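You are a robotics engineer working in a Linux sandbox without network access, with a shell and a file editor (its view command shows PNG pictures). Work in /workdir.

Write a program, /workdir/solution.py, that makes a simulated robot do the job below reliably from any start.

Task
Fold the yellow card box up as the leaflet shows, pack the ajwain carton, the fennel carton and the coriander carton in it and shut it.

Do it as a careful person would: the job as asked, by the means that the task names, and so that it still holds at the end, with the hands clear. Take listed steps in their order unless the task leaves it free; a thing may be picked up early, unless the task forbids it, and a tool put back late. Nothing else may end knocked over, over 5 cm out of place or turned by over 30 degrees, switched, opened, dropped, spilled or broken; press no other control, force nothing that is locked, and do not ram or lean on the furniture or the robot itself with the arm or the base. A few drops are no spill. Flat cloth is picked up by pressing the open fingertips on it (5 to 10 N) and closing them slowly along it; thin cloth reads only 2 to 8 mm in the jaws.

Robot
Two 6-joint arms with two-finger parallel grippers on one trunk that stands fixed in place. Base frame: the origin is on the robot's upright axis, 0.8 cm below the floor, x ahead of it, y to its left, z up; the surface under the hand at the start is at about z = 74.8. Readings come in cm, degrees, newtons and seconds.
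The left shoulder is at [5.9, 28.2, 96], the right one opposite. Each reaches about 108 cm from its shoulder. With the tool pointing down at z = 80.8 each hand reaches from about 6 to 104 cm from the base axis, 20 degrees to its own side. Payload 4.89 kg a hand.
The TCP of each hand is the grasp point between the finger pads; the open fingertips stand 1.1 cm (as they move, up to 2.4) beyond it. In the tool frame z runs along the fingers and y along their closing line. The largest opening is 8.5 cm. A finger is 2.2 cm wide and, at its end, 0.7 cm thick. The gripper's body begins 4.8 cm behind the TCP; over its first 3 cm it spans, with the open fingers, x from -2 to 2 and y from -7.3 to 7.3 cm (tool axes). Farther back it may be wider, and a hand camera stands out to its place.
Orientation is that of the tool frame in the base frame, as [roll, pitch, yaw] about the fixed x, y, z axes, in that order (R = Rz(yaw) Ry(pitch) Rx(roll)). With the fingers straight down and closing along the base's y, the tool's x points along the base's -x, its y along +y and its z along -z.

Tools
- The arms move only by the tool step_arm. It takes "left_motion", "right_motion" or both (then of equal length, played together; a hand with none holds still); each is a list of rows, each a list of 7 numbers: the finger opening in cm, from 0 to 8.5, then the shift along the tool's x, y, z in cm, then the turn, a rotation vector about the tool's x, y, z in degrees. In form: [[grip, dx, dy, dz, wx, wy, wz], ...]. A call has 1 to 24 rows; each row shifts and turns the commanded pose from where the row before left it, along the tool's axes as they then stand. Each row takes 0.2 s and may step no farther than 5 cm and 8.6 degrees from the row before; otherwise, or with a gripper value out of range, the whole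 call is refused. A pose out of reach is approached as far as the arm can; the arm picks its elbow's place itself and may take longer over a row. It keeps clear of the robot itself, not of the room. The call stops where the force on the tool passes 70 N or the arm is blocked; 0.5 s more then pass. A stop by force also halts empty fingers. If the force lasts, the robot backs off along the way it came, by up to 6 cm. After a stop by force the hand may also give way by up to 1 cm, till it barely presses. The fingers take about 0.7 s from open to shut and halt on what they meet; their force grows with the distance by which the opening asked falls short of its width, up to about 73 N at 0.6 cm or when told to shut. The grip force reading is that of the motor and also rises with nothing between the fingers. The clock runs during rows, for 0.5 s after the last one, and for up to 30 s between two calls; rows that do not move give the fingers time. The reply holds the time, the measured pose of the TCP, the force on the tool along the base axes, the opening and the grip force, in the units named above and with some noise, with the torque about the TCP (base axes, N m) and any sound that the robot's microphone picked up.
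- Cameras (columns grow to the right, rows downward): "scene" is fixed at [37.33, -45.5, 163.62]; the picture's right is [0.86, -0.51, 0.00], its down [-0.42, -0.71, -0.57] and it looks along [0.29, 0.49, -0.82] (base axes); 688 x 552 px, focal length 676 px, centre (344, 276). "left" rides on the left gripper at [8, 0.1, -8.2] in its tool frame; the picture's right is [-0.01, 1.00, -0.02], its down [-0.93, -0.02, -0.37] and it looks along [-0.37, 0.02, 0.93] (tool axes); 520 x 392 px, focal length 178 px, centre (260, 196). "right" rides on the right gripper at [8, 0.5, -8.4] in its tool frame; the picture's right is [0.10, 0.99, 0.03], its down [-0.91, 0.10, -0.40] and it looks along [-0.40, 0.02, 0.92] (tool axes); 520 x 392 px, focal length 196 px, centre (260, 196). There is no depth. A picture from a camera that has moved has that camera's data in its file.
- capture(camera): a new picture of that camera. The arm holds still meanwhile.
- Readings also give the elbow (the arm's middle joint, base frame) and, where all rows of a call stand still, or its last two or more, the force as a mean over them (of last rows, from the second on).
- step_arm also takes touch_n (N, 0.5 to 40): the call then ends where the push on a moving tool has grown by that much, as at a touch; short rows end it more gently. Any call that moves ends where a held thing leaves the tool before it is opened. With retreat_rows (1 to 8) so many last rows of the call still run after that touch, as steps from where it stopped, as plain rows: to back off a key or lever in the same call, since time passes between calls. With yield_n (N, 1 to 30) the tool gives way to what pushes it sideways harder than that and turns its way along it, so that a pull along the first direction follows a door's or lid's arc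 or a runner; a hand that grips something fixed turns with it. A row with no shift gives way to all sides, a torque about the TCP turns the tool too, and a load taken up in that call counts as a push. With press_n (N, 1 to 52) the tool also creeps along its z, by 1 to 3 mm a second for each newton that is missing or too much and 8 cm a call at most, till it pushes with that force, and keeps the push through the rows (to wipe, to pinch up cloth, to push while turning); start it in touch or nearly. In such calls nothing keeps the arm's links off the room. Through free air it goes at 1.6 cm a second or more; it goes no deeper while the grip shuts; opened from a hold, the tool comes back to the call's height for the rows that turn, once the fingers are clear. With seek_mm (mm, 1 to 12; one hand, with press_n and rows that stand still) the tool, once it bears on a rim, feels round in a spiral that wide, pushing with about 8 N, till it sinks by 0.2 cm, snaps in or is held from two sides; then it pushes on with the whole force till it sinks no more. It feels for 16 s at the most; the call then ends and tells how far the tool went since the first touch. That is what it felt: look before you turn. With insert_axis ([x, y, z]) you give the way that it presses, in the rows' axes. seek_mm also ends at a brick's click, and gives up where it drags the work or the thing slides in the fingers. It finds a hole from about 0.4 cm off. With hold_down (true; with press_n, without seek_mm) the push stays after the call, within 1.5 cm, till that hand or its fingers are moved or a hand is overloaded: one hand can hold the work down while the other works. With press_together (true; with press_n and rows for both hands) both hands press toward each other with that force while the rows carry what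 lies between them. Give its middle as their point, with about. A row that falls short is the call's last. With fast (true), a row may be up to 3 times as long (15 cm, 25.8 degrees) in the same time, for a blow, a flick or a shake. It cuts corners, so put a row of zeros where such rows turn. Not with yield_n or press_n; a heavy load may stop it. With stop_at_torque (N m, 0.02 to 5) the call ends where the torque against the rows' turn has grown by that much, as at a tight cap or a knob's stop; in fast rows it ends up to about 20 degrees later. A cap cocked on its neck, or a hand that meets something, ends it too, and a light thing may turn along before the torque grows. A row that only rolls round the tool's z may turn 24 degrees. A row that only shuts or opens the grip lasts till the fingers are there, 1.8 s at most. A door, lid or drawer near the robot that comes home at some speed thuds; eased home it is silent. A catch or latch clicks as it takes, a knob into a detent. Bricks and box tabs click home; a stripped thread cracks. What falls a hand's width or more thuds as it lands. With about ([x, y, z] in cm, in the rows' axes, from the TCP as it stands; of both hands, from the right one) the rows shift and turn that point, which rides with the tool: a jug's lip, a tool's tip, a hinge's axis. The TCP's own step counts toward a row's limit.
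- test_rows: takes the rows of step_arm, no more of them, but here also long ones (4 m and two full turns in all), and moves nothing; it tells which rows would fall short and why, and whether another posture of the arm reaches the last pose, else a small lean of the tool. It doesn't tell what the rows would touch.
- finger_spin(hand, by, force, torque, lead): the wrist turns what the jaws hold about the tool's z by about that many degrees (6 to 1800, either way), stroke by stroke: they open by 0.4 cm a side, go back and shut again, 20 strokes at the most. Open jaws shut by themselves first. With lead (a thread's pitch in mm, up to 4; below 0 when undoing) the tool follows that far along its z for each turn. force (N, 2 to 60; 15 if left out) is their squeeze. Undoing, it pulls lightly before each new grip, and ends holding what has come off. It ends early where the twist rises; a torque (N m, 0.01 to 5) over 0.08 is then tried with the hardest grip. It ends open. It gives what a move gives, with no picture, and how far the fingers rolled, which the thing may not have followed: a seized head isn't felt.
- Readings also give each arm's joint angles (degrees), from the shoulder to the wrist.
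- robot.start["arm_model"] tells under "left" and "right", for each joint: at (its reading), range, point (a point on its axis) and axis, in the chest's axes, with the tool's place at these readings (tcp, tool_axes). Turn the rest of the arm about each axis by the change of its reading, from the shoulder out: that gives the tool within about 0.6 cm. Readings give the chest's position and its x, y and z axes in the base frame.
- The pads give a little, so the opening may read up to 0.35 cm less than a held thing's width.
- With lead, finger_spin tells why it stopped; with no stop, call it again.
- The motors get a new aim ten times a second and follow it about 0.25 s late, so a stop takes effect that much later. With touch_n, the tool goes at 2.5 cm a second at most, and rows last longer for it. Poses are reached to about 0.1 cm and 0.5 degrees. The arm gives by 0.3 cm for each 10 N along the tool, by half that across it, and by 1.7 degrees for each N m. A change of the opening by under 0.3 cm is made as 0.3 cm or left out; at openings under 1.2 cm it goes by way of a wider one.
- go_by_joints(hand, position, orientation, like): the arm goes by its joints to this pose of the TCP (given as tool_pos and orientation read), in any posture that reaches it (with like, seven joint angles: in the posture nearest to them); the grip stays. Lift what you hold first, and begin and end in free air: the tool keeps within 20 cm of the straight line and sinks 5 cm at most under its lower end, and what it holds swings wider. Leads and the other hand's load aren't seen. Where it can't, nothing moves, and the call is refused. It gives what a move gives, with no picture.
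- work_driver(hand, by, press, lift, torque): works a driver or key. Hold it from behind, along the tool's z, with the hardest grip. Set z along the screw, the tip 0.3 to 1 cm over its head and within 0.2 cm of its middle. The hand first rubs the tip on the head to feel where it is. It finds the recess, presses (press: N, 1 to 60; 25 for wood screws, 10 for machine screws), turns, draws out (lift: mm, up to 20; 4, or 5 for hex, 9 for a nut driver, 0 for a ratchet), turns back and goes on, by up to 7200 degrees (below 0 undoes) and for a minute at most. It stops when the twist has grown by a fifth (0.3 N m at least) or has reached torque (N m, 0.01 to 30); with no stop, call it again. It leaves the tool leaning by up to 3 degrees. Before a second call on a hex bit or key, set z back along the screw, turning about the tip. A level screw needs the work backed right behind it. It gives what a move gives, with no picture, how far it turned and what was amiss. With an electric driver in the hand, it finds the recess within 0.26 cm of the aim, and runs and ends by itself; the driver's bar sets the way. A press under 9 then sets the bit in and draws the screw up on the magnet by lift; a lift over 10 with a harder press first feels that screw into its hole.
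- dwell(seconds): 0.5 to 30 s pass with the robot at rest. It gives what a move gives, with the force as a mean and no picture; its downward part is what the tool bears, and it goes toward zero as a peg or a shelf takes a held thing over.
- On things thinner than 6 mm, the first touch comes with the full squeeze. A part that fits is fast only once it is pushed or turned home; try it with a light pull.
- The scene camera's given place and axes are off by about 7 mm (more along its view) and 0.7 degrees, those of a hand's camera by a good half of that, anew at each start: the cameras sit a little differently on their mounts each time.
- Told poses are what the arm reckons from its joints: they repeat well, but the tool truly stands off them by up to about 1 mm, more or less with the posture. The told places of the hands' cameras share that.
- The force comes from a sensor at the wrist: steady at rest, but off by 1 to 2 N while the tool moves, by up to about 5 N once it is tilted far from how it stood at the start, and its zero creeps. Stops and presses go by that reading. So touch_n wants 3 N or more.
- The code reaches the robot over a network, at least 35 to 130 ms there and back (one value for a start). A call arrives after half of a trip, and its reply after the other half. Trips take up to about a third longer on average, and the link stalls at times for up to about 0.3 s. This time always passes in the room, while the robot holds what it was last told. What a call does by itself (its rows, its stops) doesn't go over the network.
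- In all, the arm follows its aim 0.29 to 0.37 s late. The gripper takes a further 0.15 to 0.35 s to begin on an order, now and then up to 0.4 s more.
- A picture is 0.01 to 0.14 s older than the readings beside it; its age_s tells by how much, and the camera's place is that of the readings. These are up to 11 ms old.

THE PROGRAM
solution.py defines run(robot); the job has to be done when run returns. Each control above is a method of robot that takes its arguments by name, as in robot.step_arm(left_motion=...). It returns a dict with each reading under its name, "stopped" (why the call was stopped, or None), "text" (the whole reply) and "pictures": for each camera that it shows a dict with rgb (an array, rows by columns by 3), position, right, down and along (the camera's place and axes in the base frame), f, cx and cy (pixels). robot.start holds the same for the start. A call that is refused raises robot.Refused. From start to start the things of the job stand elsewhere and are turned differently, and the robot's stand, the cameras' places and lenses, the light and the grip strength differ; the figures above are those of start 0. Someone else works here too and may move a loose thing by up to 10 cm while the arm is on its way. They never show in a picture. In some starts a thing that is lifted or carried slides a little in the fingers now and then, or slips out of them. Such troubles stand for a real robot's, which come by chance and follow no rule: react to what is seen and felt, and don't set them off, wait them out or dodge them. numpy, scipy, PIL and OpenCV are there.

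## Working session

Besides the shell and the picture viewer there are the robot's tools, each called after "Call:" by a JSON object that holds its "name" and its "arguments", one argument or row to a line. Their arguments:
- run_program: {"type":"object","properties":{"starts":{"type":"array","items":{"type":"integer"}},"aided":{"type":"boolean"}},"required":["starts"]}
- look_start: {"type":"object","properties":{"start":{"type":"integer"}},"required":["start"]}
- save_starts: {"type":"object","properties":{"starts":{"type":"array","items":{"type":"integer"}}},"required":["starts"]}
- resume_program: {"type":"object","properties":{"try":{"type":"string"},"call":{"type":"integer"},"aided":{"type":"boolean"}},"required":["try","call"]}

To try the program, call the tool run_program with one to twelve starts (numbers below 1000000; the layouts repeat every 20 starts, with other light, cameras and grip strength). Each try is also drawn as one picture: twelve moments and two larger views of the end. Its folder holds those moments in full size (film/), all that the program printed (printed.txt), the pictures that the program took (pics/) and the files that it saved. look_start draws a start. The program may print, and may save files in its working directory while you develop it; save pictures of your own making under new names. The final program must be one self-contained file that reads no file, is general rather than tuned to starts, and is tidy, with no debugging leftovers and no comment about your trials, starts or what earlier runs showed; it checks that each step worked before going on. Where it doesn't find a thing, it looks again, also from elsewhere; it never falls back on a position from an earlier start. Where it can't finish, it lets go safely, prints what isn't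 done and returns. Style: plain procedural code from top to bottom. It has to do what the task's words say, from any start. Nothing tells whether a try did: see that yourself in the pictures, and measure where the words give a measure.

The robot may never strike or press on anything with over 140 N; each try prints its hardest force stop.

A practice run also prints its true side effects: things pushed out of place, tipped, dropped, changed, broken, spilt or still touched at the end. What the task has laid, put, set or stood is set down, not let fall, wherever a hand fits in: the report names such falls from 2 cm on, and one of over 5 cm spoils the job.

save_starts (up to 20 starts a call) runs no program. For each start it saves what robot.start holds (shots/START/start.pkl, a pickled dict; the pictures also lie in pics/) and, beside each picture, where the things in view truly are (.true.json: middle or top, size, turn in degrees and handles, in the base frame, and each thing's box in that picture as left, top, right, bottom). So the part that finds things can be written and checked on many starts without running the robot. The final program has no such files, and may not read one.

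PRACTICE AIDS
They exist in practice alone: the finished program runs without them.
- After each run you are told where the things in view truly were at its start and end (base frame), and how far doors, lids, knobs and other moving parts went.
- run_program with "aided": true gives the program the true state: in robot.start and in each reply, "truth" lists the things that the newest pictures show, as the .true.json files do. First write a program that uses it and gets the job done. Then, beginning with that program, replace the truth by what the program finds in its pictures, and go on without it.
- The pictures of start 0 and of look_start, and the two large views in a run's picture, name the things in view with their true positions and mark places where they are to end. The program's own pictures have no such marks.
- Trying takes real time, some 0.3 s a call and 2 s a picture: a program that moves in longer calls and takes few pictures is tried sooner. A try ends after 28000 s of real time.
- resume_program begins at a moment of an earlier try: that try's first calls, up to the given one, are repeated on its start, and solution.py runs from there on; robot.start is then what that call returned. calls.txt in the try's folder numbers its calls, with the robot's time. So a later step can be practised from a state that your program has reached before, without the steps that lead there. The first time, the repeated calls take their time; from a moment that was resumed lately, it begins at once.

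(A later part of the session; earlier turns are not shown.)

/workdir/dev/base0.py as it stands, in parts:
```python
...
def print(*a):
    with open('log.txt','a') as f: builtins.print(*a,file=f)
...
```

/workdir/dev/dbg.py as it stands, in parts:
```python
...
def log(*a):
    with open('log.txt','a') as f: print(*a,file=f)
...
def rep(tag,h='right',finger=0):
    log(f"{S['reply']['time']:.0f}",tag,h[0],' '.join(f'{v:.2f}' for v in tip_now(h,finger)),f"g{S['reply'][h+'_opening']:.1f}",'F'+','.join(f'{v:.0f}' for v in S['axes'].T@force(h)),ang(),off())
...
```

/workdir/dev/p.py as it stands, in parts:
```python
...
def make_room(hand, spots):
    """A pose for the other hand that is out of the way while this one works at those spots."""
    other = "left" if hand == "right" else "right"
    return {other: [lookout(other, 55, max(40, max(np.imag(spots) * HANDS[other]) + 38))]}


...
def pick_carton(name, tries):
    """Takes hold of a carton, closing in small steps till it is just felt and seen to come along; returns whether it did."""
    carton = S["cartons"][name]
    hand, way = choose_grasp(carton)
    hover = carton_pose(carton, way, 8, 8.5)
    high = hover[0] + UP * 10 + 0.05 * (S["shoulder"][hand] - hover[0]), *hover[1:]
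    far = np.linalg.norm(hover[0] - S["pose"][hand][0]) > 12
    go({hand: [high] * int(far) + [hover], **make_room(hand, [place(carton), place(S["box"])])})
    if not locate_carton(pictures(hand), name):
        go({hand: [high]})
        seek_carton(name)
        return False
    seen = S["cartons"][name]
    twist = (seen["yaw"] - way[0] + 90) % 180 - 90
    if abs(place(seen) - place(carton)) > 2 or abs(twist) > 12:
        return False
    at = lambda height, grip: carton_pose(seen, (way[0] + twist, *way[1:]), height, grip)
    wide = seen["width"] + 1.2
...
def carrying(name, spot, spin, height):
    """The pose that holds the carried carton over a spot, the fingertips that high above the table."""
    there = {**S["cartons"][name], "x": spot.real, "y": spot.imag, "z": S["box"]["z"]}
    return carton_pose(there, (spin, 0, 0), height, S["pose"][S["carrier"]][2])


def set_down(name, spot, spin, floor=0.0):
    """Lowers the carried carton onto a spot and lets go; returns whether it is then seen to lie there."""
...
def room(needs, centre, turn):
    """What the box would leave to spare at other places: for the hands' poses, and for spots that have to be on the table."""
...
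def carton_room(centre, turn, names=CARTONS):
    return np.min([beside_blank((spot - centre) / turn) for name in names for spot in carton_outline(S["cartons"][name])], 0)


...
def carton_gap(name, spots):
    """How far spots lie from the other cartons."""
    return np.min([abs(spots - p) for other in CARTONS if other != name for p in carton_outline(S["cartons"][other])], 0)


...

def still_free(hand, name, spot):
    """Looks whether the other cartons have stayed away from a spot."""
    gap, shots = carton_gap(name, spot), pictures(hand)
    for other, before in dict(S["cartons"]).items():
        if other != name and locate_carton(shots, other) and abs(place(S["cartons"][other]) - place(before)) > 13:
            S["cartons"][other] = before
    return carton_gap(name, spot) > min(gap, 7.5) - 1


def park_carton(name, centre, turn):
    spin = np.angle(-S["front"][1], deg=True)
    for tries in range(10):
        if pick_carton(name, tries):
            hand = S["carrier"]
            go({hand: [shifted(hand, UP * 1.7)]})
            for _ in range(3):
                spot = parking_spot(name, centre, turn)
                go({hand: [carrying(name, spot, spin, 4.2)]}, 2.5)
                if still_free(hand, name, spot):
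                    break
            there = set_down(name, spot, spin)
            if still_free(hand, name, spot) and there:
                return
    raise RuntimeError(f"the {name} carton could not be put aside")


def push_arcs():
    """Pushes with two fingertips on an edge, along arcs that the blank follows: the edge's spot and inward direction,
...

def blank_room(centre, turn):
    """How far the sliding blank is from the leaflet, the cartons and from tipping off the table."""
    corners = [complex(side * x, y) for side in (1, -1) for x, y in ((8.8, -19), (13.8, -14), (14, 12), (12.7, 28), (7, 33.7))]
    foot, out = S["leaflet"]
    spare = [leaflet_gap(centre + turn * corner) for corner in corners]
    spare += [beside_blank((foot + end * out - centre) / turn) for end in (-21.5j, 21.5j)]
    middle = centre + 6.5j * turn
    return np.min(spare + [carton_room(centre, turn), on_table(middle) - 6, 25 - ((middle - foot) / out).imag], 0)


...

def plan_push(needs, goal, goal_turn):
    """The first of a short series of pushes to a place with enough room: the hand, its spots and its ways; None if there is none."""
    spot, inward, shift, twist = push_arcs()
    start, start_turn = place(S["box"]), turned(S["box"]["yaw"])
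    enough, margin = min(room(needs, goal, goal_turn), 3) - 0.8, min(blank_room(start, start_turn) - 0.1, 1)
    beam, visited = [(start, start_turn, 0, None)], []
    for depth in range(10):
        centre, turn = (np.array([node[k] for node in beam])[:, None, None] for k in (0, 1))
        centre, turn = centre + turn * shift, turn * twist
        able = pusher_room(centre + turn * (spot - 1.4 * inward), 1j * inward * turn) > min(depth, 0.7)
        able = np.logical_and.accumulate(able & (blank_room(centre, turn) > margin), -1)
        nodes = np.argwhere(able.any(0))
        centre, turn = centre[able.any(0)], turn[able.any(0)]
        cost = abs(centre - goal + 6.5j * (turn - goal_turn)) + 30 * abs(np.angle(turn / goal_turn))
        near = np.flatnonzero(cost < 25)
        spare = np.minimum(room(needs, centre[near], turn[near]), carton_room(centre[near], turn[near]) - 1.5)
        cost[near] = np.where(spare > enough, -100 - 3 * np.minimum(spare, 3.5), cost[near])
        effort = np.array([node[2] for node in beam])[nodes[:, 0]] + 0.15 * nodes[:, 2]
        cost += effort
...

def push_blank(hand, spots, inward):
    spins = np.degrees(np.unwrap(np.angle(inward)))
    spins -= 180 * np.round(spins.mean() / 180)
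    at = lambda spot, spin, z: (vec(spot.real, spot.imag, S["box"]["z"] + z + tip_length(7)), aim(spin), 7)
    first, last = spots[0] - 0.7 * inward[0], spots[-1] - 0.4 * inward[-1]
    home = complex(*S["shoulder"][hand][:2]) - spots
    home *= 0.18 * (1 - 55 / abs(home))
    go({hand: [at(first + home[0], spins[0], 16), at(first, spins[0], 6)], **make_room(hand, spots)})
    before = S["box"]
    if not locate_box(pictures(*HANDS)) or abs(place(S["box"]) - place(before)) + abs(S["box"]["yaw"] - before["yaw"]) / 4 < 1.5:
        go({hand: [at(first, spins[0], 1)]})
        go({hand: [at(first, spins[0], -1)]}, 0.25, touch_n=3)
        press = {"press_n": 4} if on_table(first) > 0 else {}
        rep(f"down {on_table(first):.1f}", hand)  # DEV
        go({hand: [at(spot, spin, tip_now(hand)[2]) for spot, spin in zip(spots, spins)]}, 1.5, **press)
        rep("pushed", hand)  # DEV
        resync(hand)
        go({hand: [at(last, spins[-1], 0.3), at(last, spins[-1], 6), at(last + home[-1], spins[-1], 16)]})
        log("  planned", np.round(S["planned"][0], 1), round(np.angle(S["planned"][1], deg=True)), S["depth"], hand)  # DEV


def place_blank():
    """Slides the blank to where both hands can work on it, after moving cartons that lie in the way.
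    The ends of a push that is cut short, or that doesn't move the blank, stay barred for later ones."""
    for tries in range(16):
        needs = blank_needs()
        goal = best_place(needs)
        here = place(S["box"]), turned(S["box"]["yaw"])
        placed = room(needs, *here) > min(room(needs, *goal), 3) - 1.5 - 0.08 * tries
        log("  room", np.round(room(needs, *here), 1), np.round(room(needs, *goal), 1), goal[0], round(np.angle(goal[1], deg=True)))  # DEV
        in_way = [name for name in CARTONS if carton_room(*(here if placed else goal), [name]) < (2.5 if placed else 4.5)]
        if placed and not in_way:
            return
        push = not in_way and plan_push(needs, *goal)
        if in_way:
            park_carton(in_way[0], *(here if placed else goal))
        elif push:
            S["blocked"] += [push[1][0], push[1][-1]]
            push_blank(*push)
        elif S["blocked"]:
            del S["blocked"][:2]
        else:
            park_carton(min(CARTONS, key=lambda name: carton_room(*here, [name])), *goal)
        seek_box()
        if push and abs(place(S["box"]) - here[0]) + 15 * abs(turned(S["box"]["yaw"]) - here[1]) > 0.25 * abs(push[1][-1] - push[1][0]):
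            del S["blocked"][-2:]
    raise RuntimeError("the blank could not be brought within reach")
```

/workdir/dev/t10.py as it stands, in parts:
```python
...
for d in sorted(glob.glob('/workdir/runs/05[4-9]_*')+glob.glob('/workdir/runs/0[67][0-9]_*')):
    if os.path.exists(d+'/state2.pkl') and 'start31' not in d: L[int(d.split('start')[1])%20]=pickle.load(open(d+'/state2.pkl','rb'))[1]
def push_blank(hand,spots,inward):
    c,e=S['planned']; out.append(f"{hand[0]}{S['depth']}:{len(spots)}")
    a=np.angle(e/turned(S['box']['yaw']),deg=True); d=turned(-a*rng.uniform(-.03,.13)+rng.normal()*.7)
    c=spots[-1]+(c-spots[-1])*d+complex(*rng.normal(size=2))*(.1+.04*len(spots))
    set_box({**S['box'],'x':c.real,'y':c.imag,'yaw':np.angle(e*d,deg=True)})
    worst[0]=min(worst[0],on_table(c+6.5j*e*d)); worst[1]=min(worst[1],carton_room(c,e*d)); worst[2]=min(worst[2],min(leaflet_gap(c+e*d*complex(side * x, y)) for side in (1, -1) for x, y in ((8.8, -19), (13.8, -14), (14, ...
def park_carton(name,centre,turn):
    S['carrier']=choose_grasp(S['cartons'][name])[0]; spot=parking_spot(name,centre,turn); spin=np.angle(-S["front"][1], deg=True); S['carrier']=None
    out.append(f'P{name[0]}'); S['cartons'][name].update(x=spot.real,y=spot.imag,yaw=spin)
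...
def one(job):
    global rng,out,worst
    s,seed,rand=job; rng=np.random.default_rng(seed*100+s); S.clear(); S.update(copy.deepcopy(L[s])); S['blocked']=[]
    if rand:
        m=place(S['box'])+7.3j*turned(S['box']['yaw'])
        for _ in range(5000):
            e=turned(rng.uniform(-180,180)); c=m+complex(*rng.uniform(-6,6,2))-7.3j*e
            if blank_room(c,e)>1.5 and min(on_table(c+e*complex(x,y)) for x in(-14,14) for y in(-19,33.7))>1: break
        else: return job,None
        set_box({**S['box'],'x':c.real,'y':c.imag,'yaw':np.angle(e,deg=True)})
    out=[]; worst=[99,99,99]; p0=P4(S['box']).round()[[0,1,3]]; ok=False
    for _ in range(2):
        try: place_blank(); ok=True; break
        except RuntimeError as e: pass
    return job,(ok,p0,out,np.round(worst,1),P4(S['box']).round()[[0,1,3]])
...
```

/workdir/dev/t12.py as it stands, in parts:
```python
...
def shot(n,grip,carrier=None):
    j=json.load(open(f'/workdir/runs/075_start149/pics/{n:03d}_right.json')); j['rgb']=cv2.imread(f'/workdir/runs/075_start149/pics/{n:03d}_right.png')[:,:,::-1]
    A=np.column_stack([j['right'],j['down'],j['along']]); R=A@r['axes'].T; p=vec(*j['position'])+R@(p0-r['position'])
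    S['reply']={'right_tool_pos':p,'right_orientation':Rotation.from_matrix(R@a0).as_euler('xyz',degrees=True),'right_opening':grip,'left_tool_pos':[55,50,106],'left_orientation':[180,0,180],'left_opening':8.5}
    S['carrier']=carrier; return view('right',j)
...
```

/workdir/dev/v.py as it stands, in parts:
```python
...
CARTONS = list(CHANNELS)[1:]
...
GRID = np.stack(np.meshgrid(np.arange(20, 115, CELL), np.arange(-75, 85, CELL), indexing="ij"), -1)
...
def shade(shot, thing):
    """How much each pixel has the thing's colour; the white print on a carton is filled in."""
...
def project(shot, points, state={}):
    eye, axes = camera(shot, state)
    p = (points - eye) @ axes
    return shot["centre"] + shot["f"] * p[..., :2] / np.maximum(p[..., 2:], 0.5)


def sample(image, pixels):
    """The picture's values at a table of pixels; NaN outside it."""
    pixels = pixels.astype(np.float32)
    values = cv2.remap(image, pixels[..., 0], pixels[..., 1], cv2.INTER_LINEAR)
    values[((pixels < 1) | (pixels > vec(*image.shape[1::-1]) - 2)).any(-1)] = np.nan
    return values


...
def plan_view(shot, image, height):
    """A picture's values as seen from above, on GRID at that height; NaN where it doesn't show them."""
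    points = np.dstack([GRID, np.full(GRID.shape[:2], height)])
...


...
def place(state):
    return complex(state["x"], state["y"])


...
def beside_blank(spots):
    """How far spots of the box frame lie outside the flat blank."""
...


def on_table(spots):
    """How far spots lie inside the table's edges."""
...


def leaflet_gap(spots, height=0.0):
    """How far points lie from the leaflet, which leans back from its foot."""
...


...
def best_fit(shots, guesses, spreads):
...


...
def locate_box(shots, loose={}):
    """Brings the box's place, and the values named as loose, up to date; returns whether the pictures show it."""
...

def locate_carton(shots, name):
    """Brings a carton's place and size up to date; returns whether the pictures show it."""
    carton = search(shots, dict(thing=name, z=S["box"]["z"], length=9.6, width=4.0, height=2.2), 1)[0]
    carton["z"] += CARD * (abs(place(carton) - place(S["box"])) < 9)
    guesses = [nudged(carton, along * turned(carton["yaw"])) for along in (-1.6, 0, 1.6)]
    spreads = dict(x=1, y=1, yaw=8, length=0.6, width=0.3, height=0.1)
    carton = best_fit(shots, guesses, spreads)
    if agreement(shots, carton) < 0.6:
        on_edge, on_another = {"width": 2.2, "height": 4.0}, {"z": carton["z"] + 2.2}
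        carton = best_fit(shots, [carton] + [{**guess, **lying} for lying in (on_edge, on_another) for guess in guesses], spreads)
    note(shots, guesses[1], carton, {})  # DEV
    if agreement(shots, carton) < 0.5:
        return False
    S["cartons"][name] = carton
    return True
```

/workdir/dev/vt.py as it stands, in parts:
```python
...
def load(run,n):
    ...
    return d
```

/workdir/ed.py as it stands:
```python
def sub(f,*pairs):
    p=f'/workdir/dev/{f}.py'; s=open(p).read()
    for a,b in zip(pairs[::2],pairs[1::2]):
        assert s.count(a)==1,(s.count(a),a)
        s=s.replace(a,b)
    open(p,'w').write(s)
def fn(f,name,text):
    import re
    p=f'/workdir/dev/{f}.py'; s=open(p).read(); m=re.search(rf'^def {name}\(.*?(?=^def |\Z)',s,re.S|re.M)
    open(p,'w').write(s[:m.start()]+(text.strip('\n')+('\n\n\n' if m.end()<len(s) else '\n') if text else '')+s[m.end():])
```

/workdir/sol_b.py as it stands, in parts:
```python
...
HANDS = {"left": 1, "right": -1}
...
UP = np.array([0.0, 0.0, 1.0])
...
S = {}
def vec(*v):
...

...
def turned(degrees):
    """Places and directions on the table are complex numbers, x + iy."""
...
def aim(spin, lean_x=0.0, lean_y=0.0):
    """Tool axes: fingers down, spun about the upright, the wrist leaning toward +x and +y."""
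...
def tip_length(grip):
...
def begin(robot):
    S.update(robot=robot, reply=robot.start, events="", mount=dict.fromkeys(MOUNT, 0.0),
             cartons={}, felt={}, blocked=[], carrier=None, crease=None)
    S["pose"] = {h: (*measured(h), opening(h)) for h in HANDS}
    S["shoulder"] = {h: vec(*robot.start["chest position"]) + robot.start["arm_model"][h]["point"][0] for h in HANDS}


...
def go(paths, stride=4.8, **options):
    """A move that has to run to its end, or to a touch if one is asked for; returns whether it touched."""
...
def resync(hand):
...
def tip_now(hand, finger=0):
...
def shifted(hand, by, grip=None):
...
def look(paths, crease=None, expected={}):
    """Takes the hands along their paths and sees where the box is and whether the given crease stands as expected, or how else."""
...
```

```bash
cd /workdir && python - <<'EOF'
from ed import *
sub('v','''def locate_carton(shots, name):
    """Brings a carton's place and size up to date; returns whether the pictures show it."""''','''def locate_carton(shots, name, maybe_stacked=False):
    """Brings a carton's place and size up to date; returns whether the pictures show it."""''',
'''        on_edge, on_another = {"width": 2.2, "height": 4.0}, {"z": carton["z"] + 2.2}
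        carton = best_fit(shots, [carton] + [{**guess, **lying} for lying in (on_edge, on_another) for guess in guesses], spreads)
''','''        ways = [{"width": 2.2, "height": 4.0}] + [{"z": carton["z"] + 2.2}] * maybe_stacked
        carton = best_fit(shots, [carton] + [{**guess, **lying} for lying in ways for guess in guesses], spreads)
''')
sub('p','''    if not locate_carton(pictures(hand), name):
        go({hand: [high]})''','''    if not locate_carton(pictures(hand), name, tries > 3):
        go({hand: [high]})''')
sub('m','cartons={}, felt={}, blocked=[], carrier','cartons={}, felt={}, blocked=[], parked=[], carrier')
fn('p','parking_spot','''
def parking_spot(name, centre, turn, taken):
    """A spot for the carried carton that is clear of the taken ones and of the blank, as that lies now and as it is to lie."""
    spots = GRID[::2, ::2].reshape(-1, 2) @ (1, 1j)
    clear = np.minimum(beside_blank((spots - centre) / turn) - 3, beside_blank((spots - place(S["box"])) / turned(S["box"]["yaw"])))
    spare = [3 * (on_table(spots) - 7), leaflet_gap(spots) - 12, clear - 7, carton_gap(name, spots) - 7.5]
    spare += [23 - abs(abs(spots - complex(*S["shoulder"][hand][:2])) - 62) for hand in ("right", S["carrier"])]
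    spare += [abs(spots - spot) - 11 for spot in taken]
    score = 10 * np.minimum(np.min(spare, 0), 0) + np.minimum(clear, 20) - 0.1 * abs(spots - centre + 30j) - 10 * (spots.imag > centre.imag)
    return spots[score.argmax()]
''')
fn('p','still_free','''
def looks_free(hand, name, spot):
    """Looks again where the other cartons lie; returns whether none of their colours shows near the spot."""
    shots, apart, cells = pictures(hand), abs(GRID @ (1, 1j) - spot), 0
    for other, before in dict(S["cartons"]).items():
        if other != name:
            if locate_carton(shots, other) and abs(place(S["cartons"][other]) - place(before)) > 13:
                S["cartons"][other] = before
            plan = plan_view(shots[0], shade(shots[0], other), S["box"]["z"] + 2)
            cells += (plan[apart < 5.3] > np.median(np.fmax(plan[(apart < 25) & np.isfinite(plan)], 0)) + 0.25).sum()
    log("  cells", cells, np.round(spot))  # DEV
    return cells < 10
''')
fn('p','park_carton','''
def park_carton(name, centre, turn):
    spin, taken = np.angle(-S["front"][1], deg=True), []
    S["parked"].append(name)
    for tries in range(10):
        if pick_carton(name, tries):
            hand = S["carrier"]
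            go({hand: [shifted(hand, UP * 1.7)]})
            for _ in range(4):
                spot = parking_spot(name, centre, turn, taken)
                go({hand: [carrying(name, spot, spin, 4.2)]}, 2.5)
                if looks_free(hand, name, spot):
                    break
                taken.append(spot)
            if set_down(name, spot, spin):
                return
    raise RuntimeError(f"the {name} carton could not be put aside")
''')
fn('p','push_blank','''
def push_blank(hand, spots, inward):
    """The fingertips slide on the table; in a push that passes its edge they keep just above it, and dip only well beyond it."""
    spins = np.degrees(np.unwrap(np.angle(inward)))
    spins -= 180 * np.round(spins.mean() / 180)
    at = lambda spot, spin, z: (vec(spot.real, spot.imag, S["box"]["z"] + z + tip_length(7)), aim(spin), 7)
    first, last = spots[0] - 0.7 * inward[0], spots[-1] - 0.4 * inward[-1]
    inside = on_table(np.array([spots + 4j * inward, spots - 4j * inward]))
    heights = np.interp(inside.max(0), [-6, -3.5], [-0.8, 0.11])
    home = complex(*S["shoulder"][hand][:2]) - spots
    home *= 0.18 * (1 - 55 / abs(home))
    go({hand: [at(first + home[0], spins[0], 16), at(first, spins[0], 6)], **make_room(hand, spots)})
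    before = S["box"]
    if locate_box(pictures(*HANDS)) and abs(place(S["box"]) - place(before)) + abs(S["box"]["yaw"] - before["yaw"]) / 4 > 1.5:
        return
    go({hand: [at(first, spins[0], 1)]})
    if inside.min() > 2.2:
        go({hand: [at(first, spins[0], -1)]}, 0.25, touch_n=3)
        rep(f"down {on_table(first):.1f}", hand)  # DEV
        go({hand: [at(spot, spin, tip_now(hand)[2]) for spot, spin in zip(spots, spins)]}, 1.5, press_n=4)
    else:
        go({hand: [at(first, spins[0], heights[0])]}, 0.25, touch_n=3)
        rep(f"down {on_table(first):.1f}", hand)  # DEV
        go({hand: [at(*how) for how in zip(spots, spins, heights)]}, 1.5, touch_n=7)
    rep(f"pushed", hand); log(f"  inside {inside[:, 0].round()} {inside[:, -1].round()}", S["reply"]["stopped"])  # DEV
    resync(hand)
    p, axes, grip = S["pose"][hand]
    back = p - 0.4 * vec(inward[-1].real, inward[-1].imag, 0)
    go({hand: [(back + 0.3 * UP, axes, grip), (back + 6 * UP, axes, grip), at(spots[-1] + home[-1], spins[-1], 16)]})
    log("  planned", np.round(S["planned"][0], 1), round(np.angle(S["planned"][1], deg=True)), S["depth"], hand)  # DEV
''')
sub('p','first, last = spots[0] - 0.7 * inward[0], spots[-1] - 0.4 * inward[-1]','first = spots[0] - 0.7 * inward[0]',
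'''        else:
            park_carton(min(CARTONS, key=lambda name: carton_room(*here, [name])), *goal)
''','''        elif unmoved:
            park_carton(min(unmoved, key=lambda name: carton_room(*here, [name])), *goal)
        else:
            break
''','''        push = not in_way and plan_push(needs, *goal)
''','''        push = not in_way and (plan_push(needs, *goal, 12) or plan_push(needs, *goal, 6))
        unmoved = [name for name in CARTONS if name not in S["parked"]]
''','def blank_room(centre, turn):\n    """How far the sliding blank is from the leaflet, the cartons and from tipping off the table."""',
'def blank_room(centre, turn, brink):\n    """How far the sliding blank is from the leaflet and the cartons, and its middle from a brink that wide along the table\'s edges."""',
'on_table(middle) - 6,','on_table(middle) - brink,','def plan_push(needs, goal, goal_turn):','def plan_push(needs, goal, goal_turn, brink):',
'''    enough, margin = min(room(needs, goal, goal_turn), 3) - 0.8, min(blank_room(start, start_turn) - 0.1, 1)
''','''    brink = min(brink, on_table(start + 6.5j * start_turn) - 1.2)
    enough, margin = min(room(needs, goal, goal_turn), 3) - 0.8, min(blank_room(start, start_turn, brink) - 0.1, 1)
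''','(blank_room(centre, turn) > margin)','(blank_room(centre, turn, brink) > margin)')
s=open('dev/t10.py').read()
s=s.replace("parking_spot(name,centre,turn)","parking_spot(name,centre,turn,[]); S['parked'].append(name)").replace("S['blocked']=[]","S['blocked']=[]; S['parked']=[]").replace("blank_room(c,e)","blank_room(c,e,6)").replace(" and 'start31' not in d","")
open('dev/t10.py','w').write(s)
EOF
python dev/t10.py 0 4; python dev/t10.py 0 20 8 11 4; time python dev/t10.py 1 15
cat > dev/t14.py <<'EOF'
exec(open('/workdir/dev/t12.py').read().split("if __name__")[0]); log=print; note=lambda *a:0
s=shot(63,4.2,'right'); pictures=lambda h:[s]; print(looks_free('right','ajwain',76-35j))
for f in sorted(glob.glob('/workdir/runs/07[4]*/log.txt')):
    last=None
    for l in open(f):
        m=re.match(r'(\d+) look(\d+) (ajwain|fennel|coriander)',l)
        if m and m.group(1)!=last:
            d=load(f.split('/')[3],m.group(2)); last=m.group(1)
            if S.get('carrier'):
                h=S['carrier']; p=S['pose'][h][0]; name=min(CARTONS,key=lambda n:np.linalg.norm(vec(*d['T'][n+' carton']['centre'])-p))
                pictures=lambda h:d['shots']; print(f.split('/')[3],name,round(carton_gap(name,complex(*p[:2])),1),end=' '); looks_free(h,name,complex(*p[:2]))
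EOF
python dev/t14.py
```

```text
[1, 2, 3, 4, 5, 6, 7, 8, 9, 10, 11, 12, 13, 14, 15, 16, 17, 18, 19]
[ 4  8 23  7 16 10  5  1  1  0  0  0  1] parks 80 76 76 3.236842105263158
[1, 2, 3, 4, 5, 6, 7, 8, 9, 10, 11, 12, 13, 14, 15, 16, 17, 18, 19]
[ 0  0 15  4  9 26  2  1  1  0  1  0  1] parks 40 60 60 4.283333333333333
[1, 2, 3, 4, 5, 6, 7, 8, 9, 10, 11, 12, 13, 14, 15, 16, 17, 18, 19]
(4, 7, 1) True [  61.   34. -179.] 14 l6:9 l5:10 l8:9 l10:3 l8:6 l7:4 l5:8 l4:11 Pa Pf l3:10 l3:7 [9.3 2.4 0.7] [61. 18. 10.]
(4, 13, 1) True [  63.   33. -166.] 14 l6:12 l5:12 l7:11 l8:7 l7:3 l8:4 l8:5 l5:5 l6:3 l5:3 l4:3 l3:4 [9.2 0.2 0.5] [ 64.  18. -11.]
(5, 7, 1) True [  66.   52. -170.] 18 Pa Pf l5:13 l4:6 l4:4 l5:3 l6:2 l6:11 l6:9 l5:11 Pc l8:5 [5.8 0.9 0.2] [ 65.   6. -11.]
(5, 9, 1) True [  66.   48. -164.] 14 Pa Pf l5:14 l4:9 l5:3 l7:4 l6:14 l5:8 l5:6 Pc l6:2 l6:2 [7.6 7.5 0.7] [67. 10. -8.]
(10, 2, 1) True [ 72.  47. 174.] 15 Pa Pf Pc l10:8 l8:16 l8:8 l7:14 r8:10 r6:4 l5:11 r4:8 r4:3 [12.5  1.7  1.6] [70. 11. -3.]
(10, 3, 1) True [  73.   42. -174.] 15 Pa Pf Pc l9:7 l8:15 r8:3 l7:16 r7:2 r6:13 l5:10 r4:7 r3:5 [12.7  2.2  3. ] [71. 12. -7.]
(10, 7, 1) True [  72.   45. -171.] 14 Pa Pf Pc l9:5 l8:16 r8:3 l7:16 l7:3 r6:14 l5:11 r4:8 r3:5 [12.3  1.9  2. ] [ 71.  13. -12.]
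(19, 2, 1) False [ 86.  34. 146.] 3 Pa Pf Pc [99 99 99] [ 86.  34. 146.]
[21 37 29 26 27 36 19 13 14 18 18 10  6  4  4  2  0  0  1] parks 284 285 284 5.11578947368421
  cells 11 (76-35j)
False
074_start109 ajwain 7.7   cells 0 (76-35j)
074_start122 fennel 13.6   cells 0 (67-34j)
074_start122 coriander 8.1   cells 0 (80-33j)
074_start123 ajwain 20.0   cells 0 (72-34j)
074_start123 fennel 8.0   cells 0 (59-34j)
074_start130 ajwain 17.3   cells 0 (65-27j)
074_start130 fennel 8.2   cells 0 (78-29j)
074_start130 coriander 7.2   cells 0 (90-28j)
074_start131 coriander 9.1   cells 0 (46-29j)
074_start131 coriander 9.2   cells 0 (46-29j)
074_start131 coriander 9.3   cells 0 (46-29j)
074_start131 coriander 9.2   cells 0 (46-29j)
074_start131 coriander 9.2   cells 0 (46-29j)
074_start131 coriander 9.3   cells 0 (46-29j)
074_start131 coriander 9.3   cells 0 (46-29j)
074_start136 ajwain 8.9   cells 77 (67-26j)
074_start136 coriander 7.9   cells 0 (84-24j)
real	1m53.380s
user	3m24.923s
sys	0m19.297s
```

```bash
cd /workdir && python - <<'EOF'
from ed import *
sub('p','''(plan_push(needs, *goal, 12) or plan_push(needs, *goal, 6))''','plan_push(needs, *goal)',
'def blank_room(centre, turn, brink):\n    """How far the sliding blank is from the leaflet and the cartons, and its middle from a brink that wide along the table\'s edges."""','def blank_room(centre, turn):\n    """How far the sliding blank is from the leaflet, the cartons and from tipping off the table."""',
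'on_table(middle) - brink,','on_table(middle) - 6.5,','def plan_push(needs, goal, goal_turn, brink):','def plan_push(needs, goal, goal_turn):',
'''    brink = min(brink, on_table(start + 6.5j * start_turn) - 1.2)
''','','blank_room(start, start_turn, brink)','blank_room(start, start_turn)','blank_room(centre, turn, brink)','blank_room(centre, turn)')
fn('p','looks_free','''
def looks_free(hand, name, spot):
    """Looks again where the other cartons lie; returns whether none of their colours shows near the spot."""
    (shot,), cells = pictures(hand), 0
    apart, pixels = abs(GRID @ (1, 1j) - spot), project(shot, np.insert(GRID, 2, S["box"]["z"] + 2, -1))
    for other, before in dict(S["cartons"]).items():
        if other != name:
            if locate_carton([shot], other) and abs(place(S["cartons"][other]) - place(before)) > 13:
                S["cartons"][other] = before
            plan = sample(np.maximum(shade(shot, other) - np.maximum(shade(shot, name), 0), 0), pixels)
            cells += (plan[apart < 5.3] > np.nanmedian(plan[apart < 25]) + 0.25).sum()
    log("  cells", cells, np.round(spot))  # DEV
    return cells < 12
''')
s=open('dev/t10.py').read().replace("blank_room(c,e,6)","blank_room(c,e)"); open('dev/t10.py','w').write(s)
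EOF
python dev/t14.py; python - <<'EOF'
exec(open('/workdir/dev/vt.py').read())
d=load('074_start136',10); cv2.imwrite('/workdir/v/a.png',d['shots'][0]['rgb'][:,:,::-1])
EOF
```

```text
  cells 21 (76-35j)
False
074_start109 ajwain 7.7   cells 0 (76-35j)
074_start122 fennel 13.6   cells 0 (67-34j)
074_start122 coriander 8.1   cells 0 (80-33j)
074_start123 ajwain 20.0   cells 0 (72-34j)
074_start123 fennel 8.0   cells 0 (59-34j)
074_start130 ajwain 17.3   cells 0 (65-27j)
074_start130 fennel 8.2   cells 0 (78-29j)
074_start130 coriander 7.2   cells 0 (90-28j)
074_start131 coriander 9.1   cells 0 (46-29j)
074_start131 coriander 9.2   cells 0 (46-29j)
074_start131 coriander 9.3   cells 0 (46-29j)
074_start131 coriander 9.2   cells 0 (46-29j)
074_start131 coriander 9.2   cells 0 (46-29j)
074_start131 coriander 9.3   cells 0 (46-29j)
074_start131 coriander 9.3   cells 0 (46-29j)
074_start136 ajwain 8.9   cells 141 (67-26j)
074_start136 coriander 7.9   cells 0 (84-24j)[ WARN:0@0.166] global loadsave.cpp:1063 imwrite_ Unsupported depth image for selected encoder is fallbacked to CV_8U.
```

View /workdir/v/a.png

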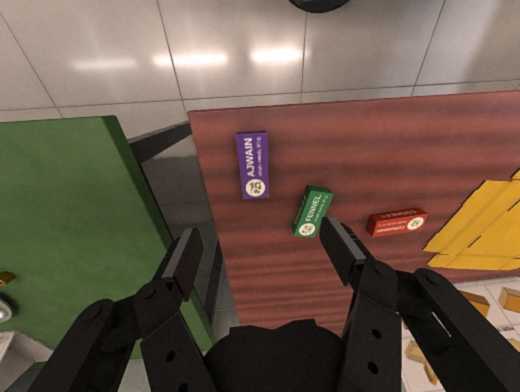

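```bash
cd /workdir && python - <<'EOF'
from ed import *
sub('p','np.nanmedian(plan[apart < 25]) + 0.25','np.nanpercentile(plan[apart < 25], 85) + 0.2','cells < 12','cells < 8')
EOF
python dev/t14.py | awk '{print $(NF-1)}' | tr '\n' ' '; python dev/t10.py 0 4; python dev/t10.py 0 20 8 11 4; ./mk 2
```

```text
21 False 0 0 0 0 0 0 0 0 0 0 0 0 0 0 0 0 0 [1, 2, 3, 4, 5, 6, 7, 8, 9, 10, 11, 12, 13, 14, 15, 16, 17, 18, 19]
[ 4  8 23 11 17  8  5] parks 73 76 76 2.960526315789474
[1, 2, 3, 4, 5, 6, 7, 8, 9, 10, 11, 12, 13, 14, 15, 16, 17, 18, 19]
[ 0  0 15 19 16 10] parks 1 60 60 3.35
```

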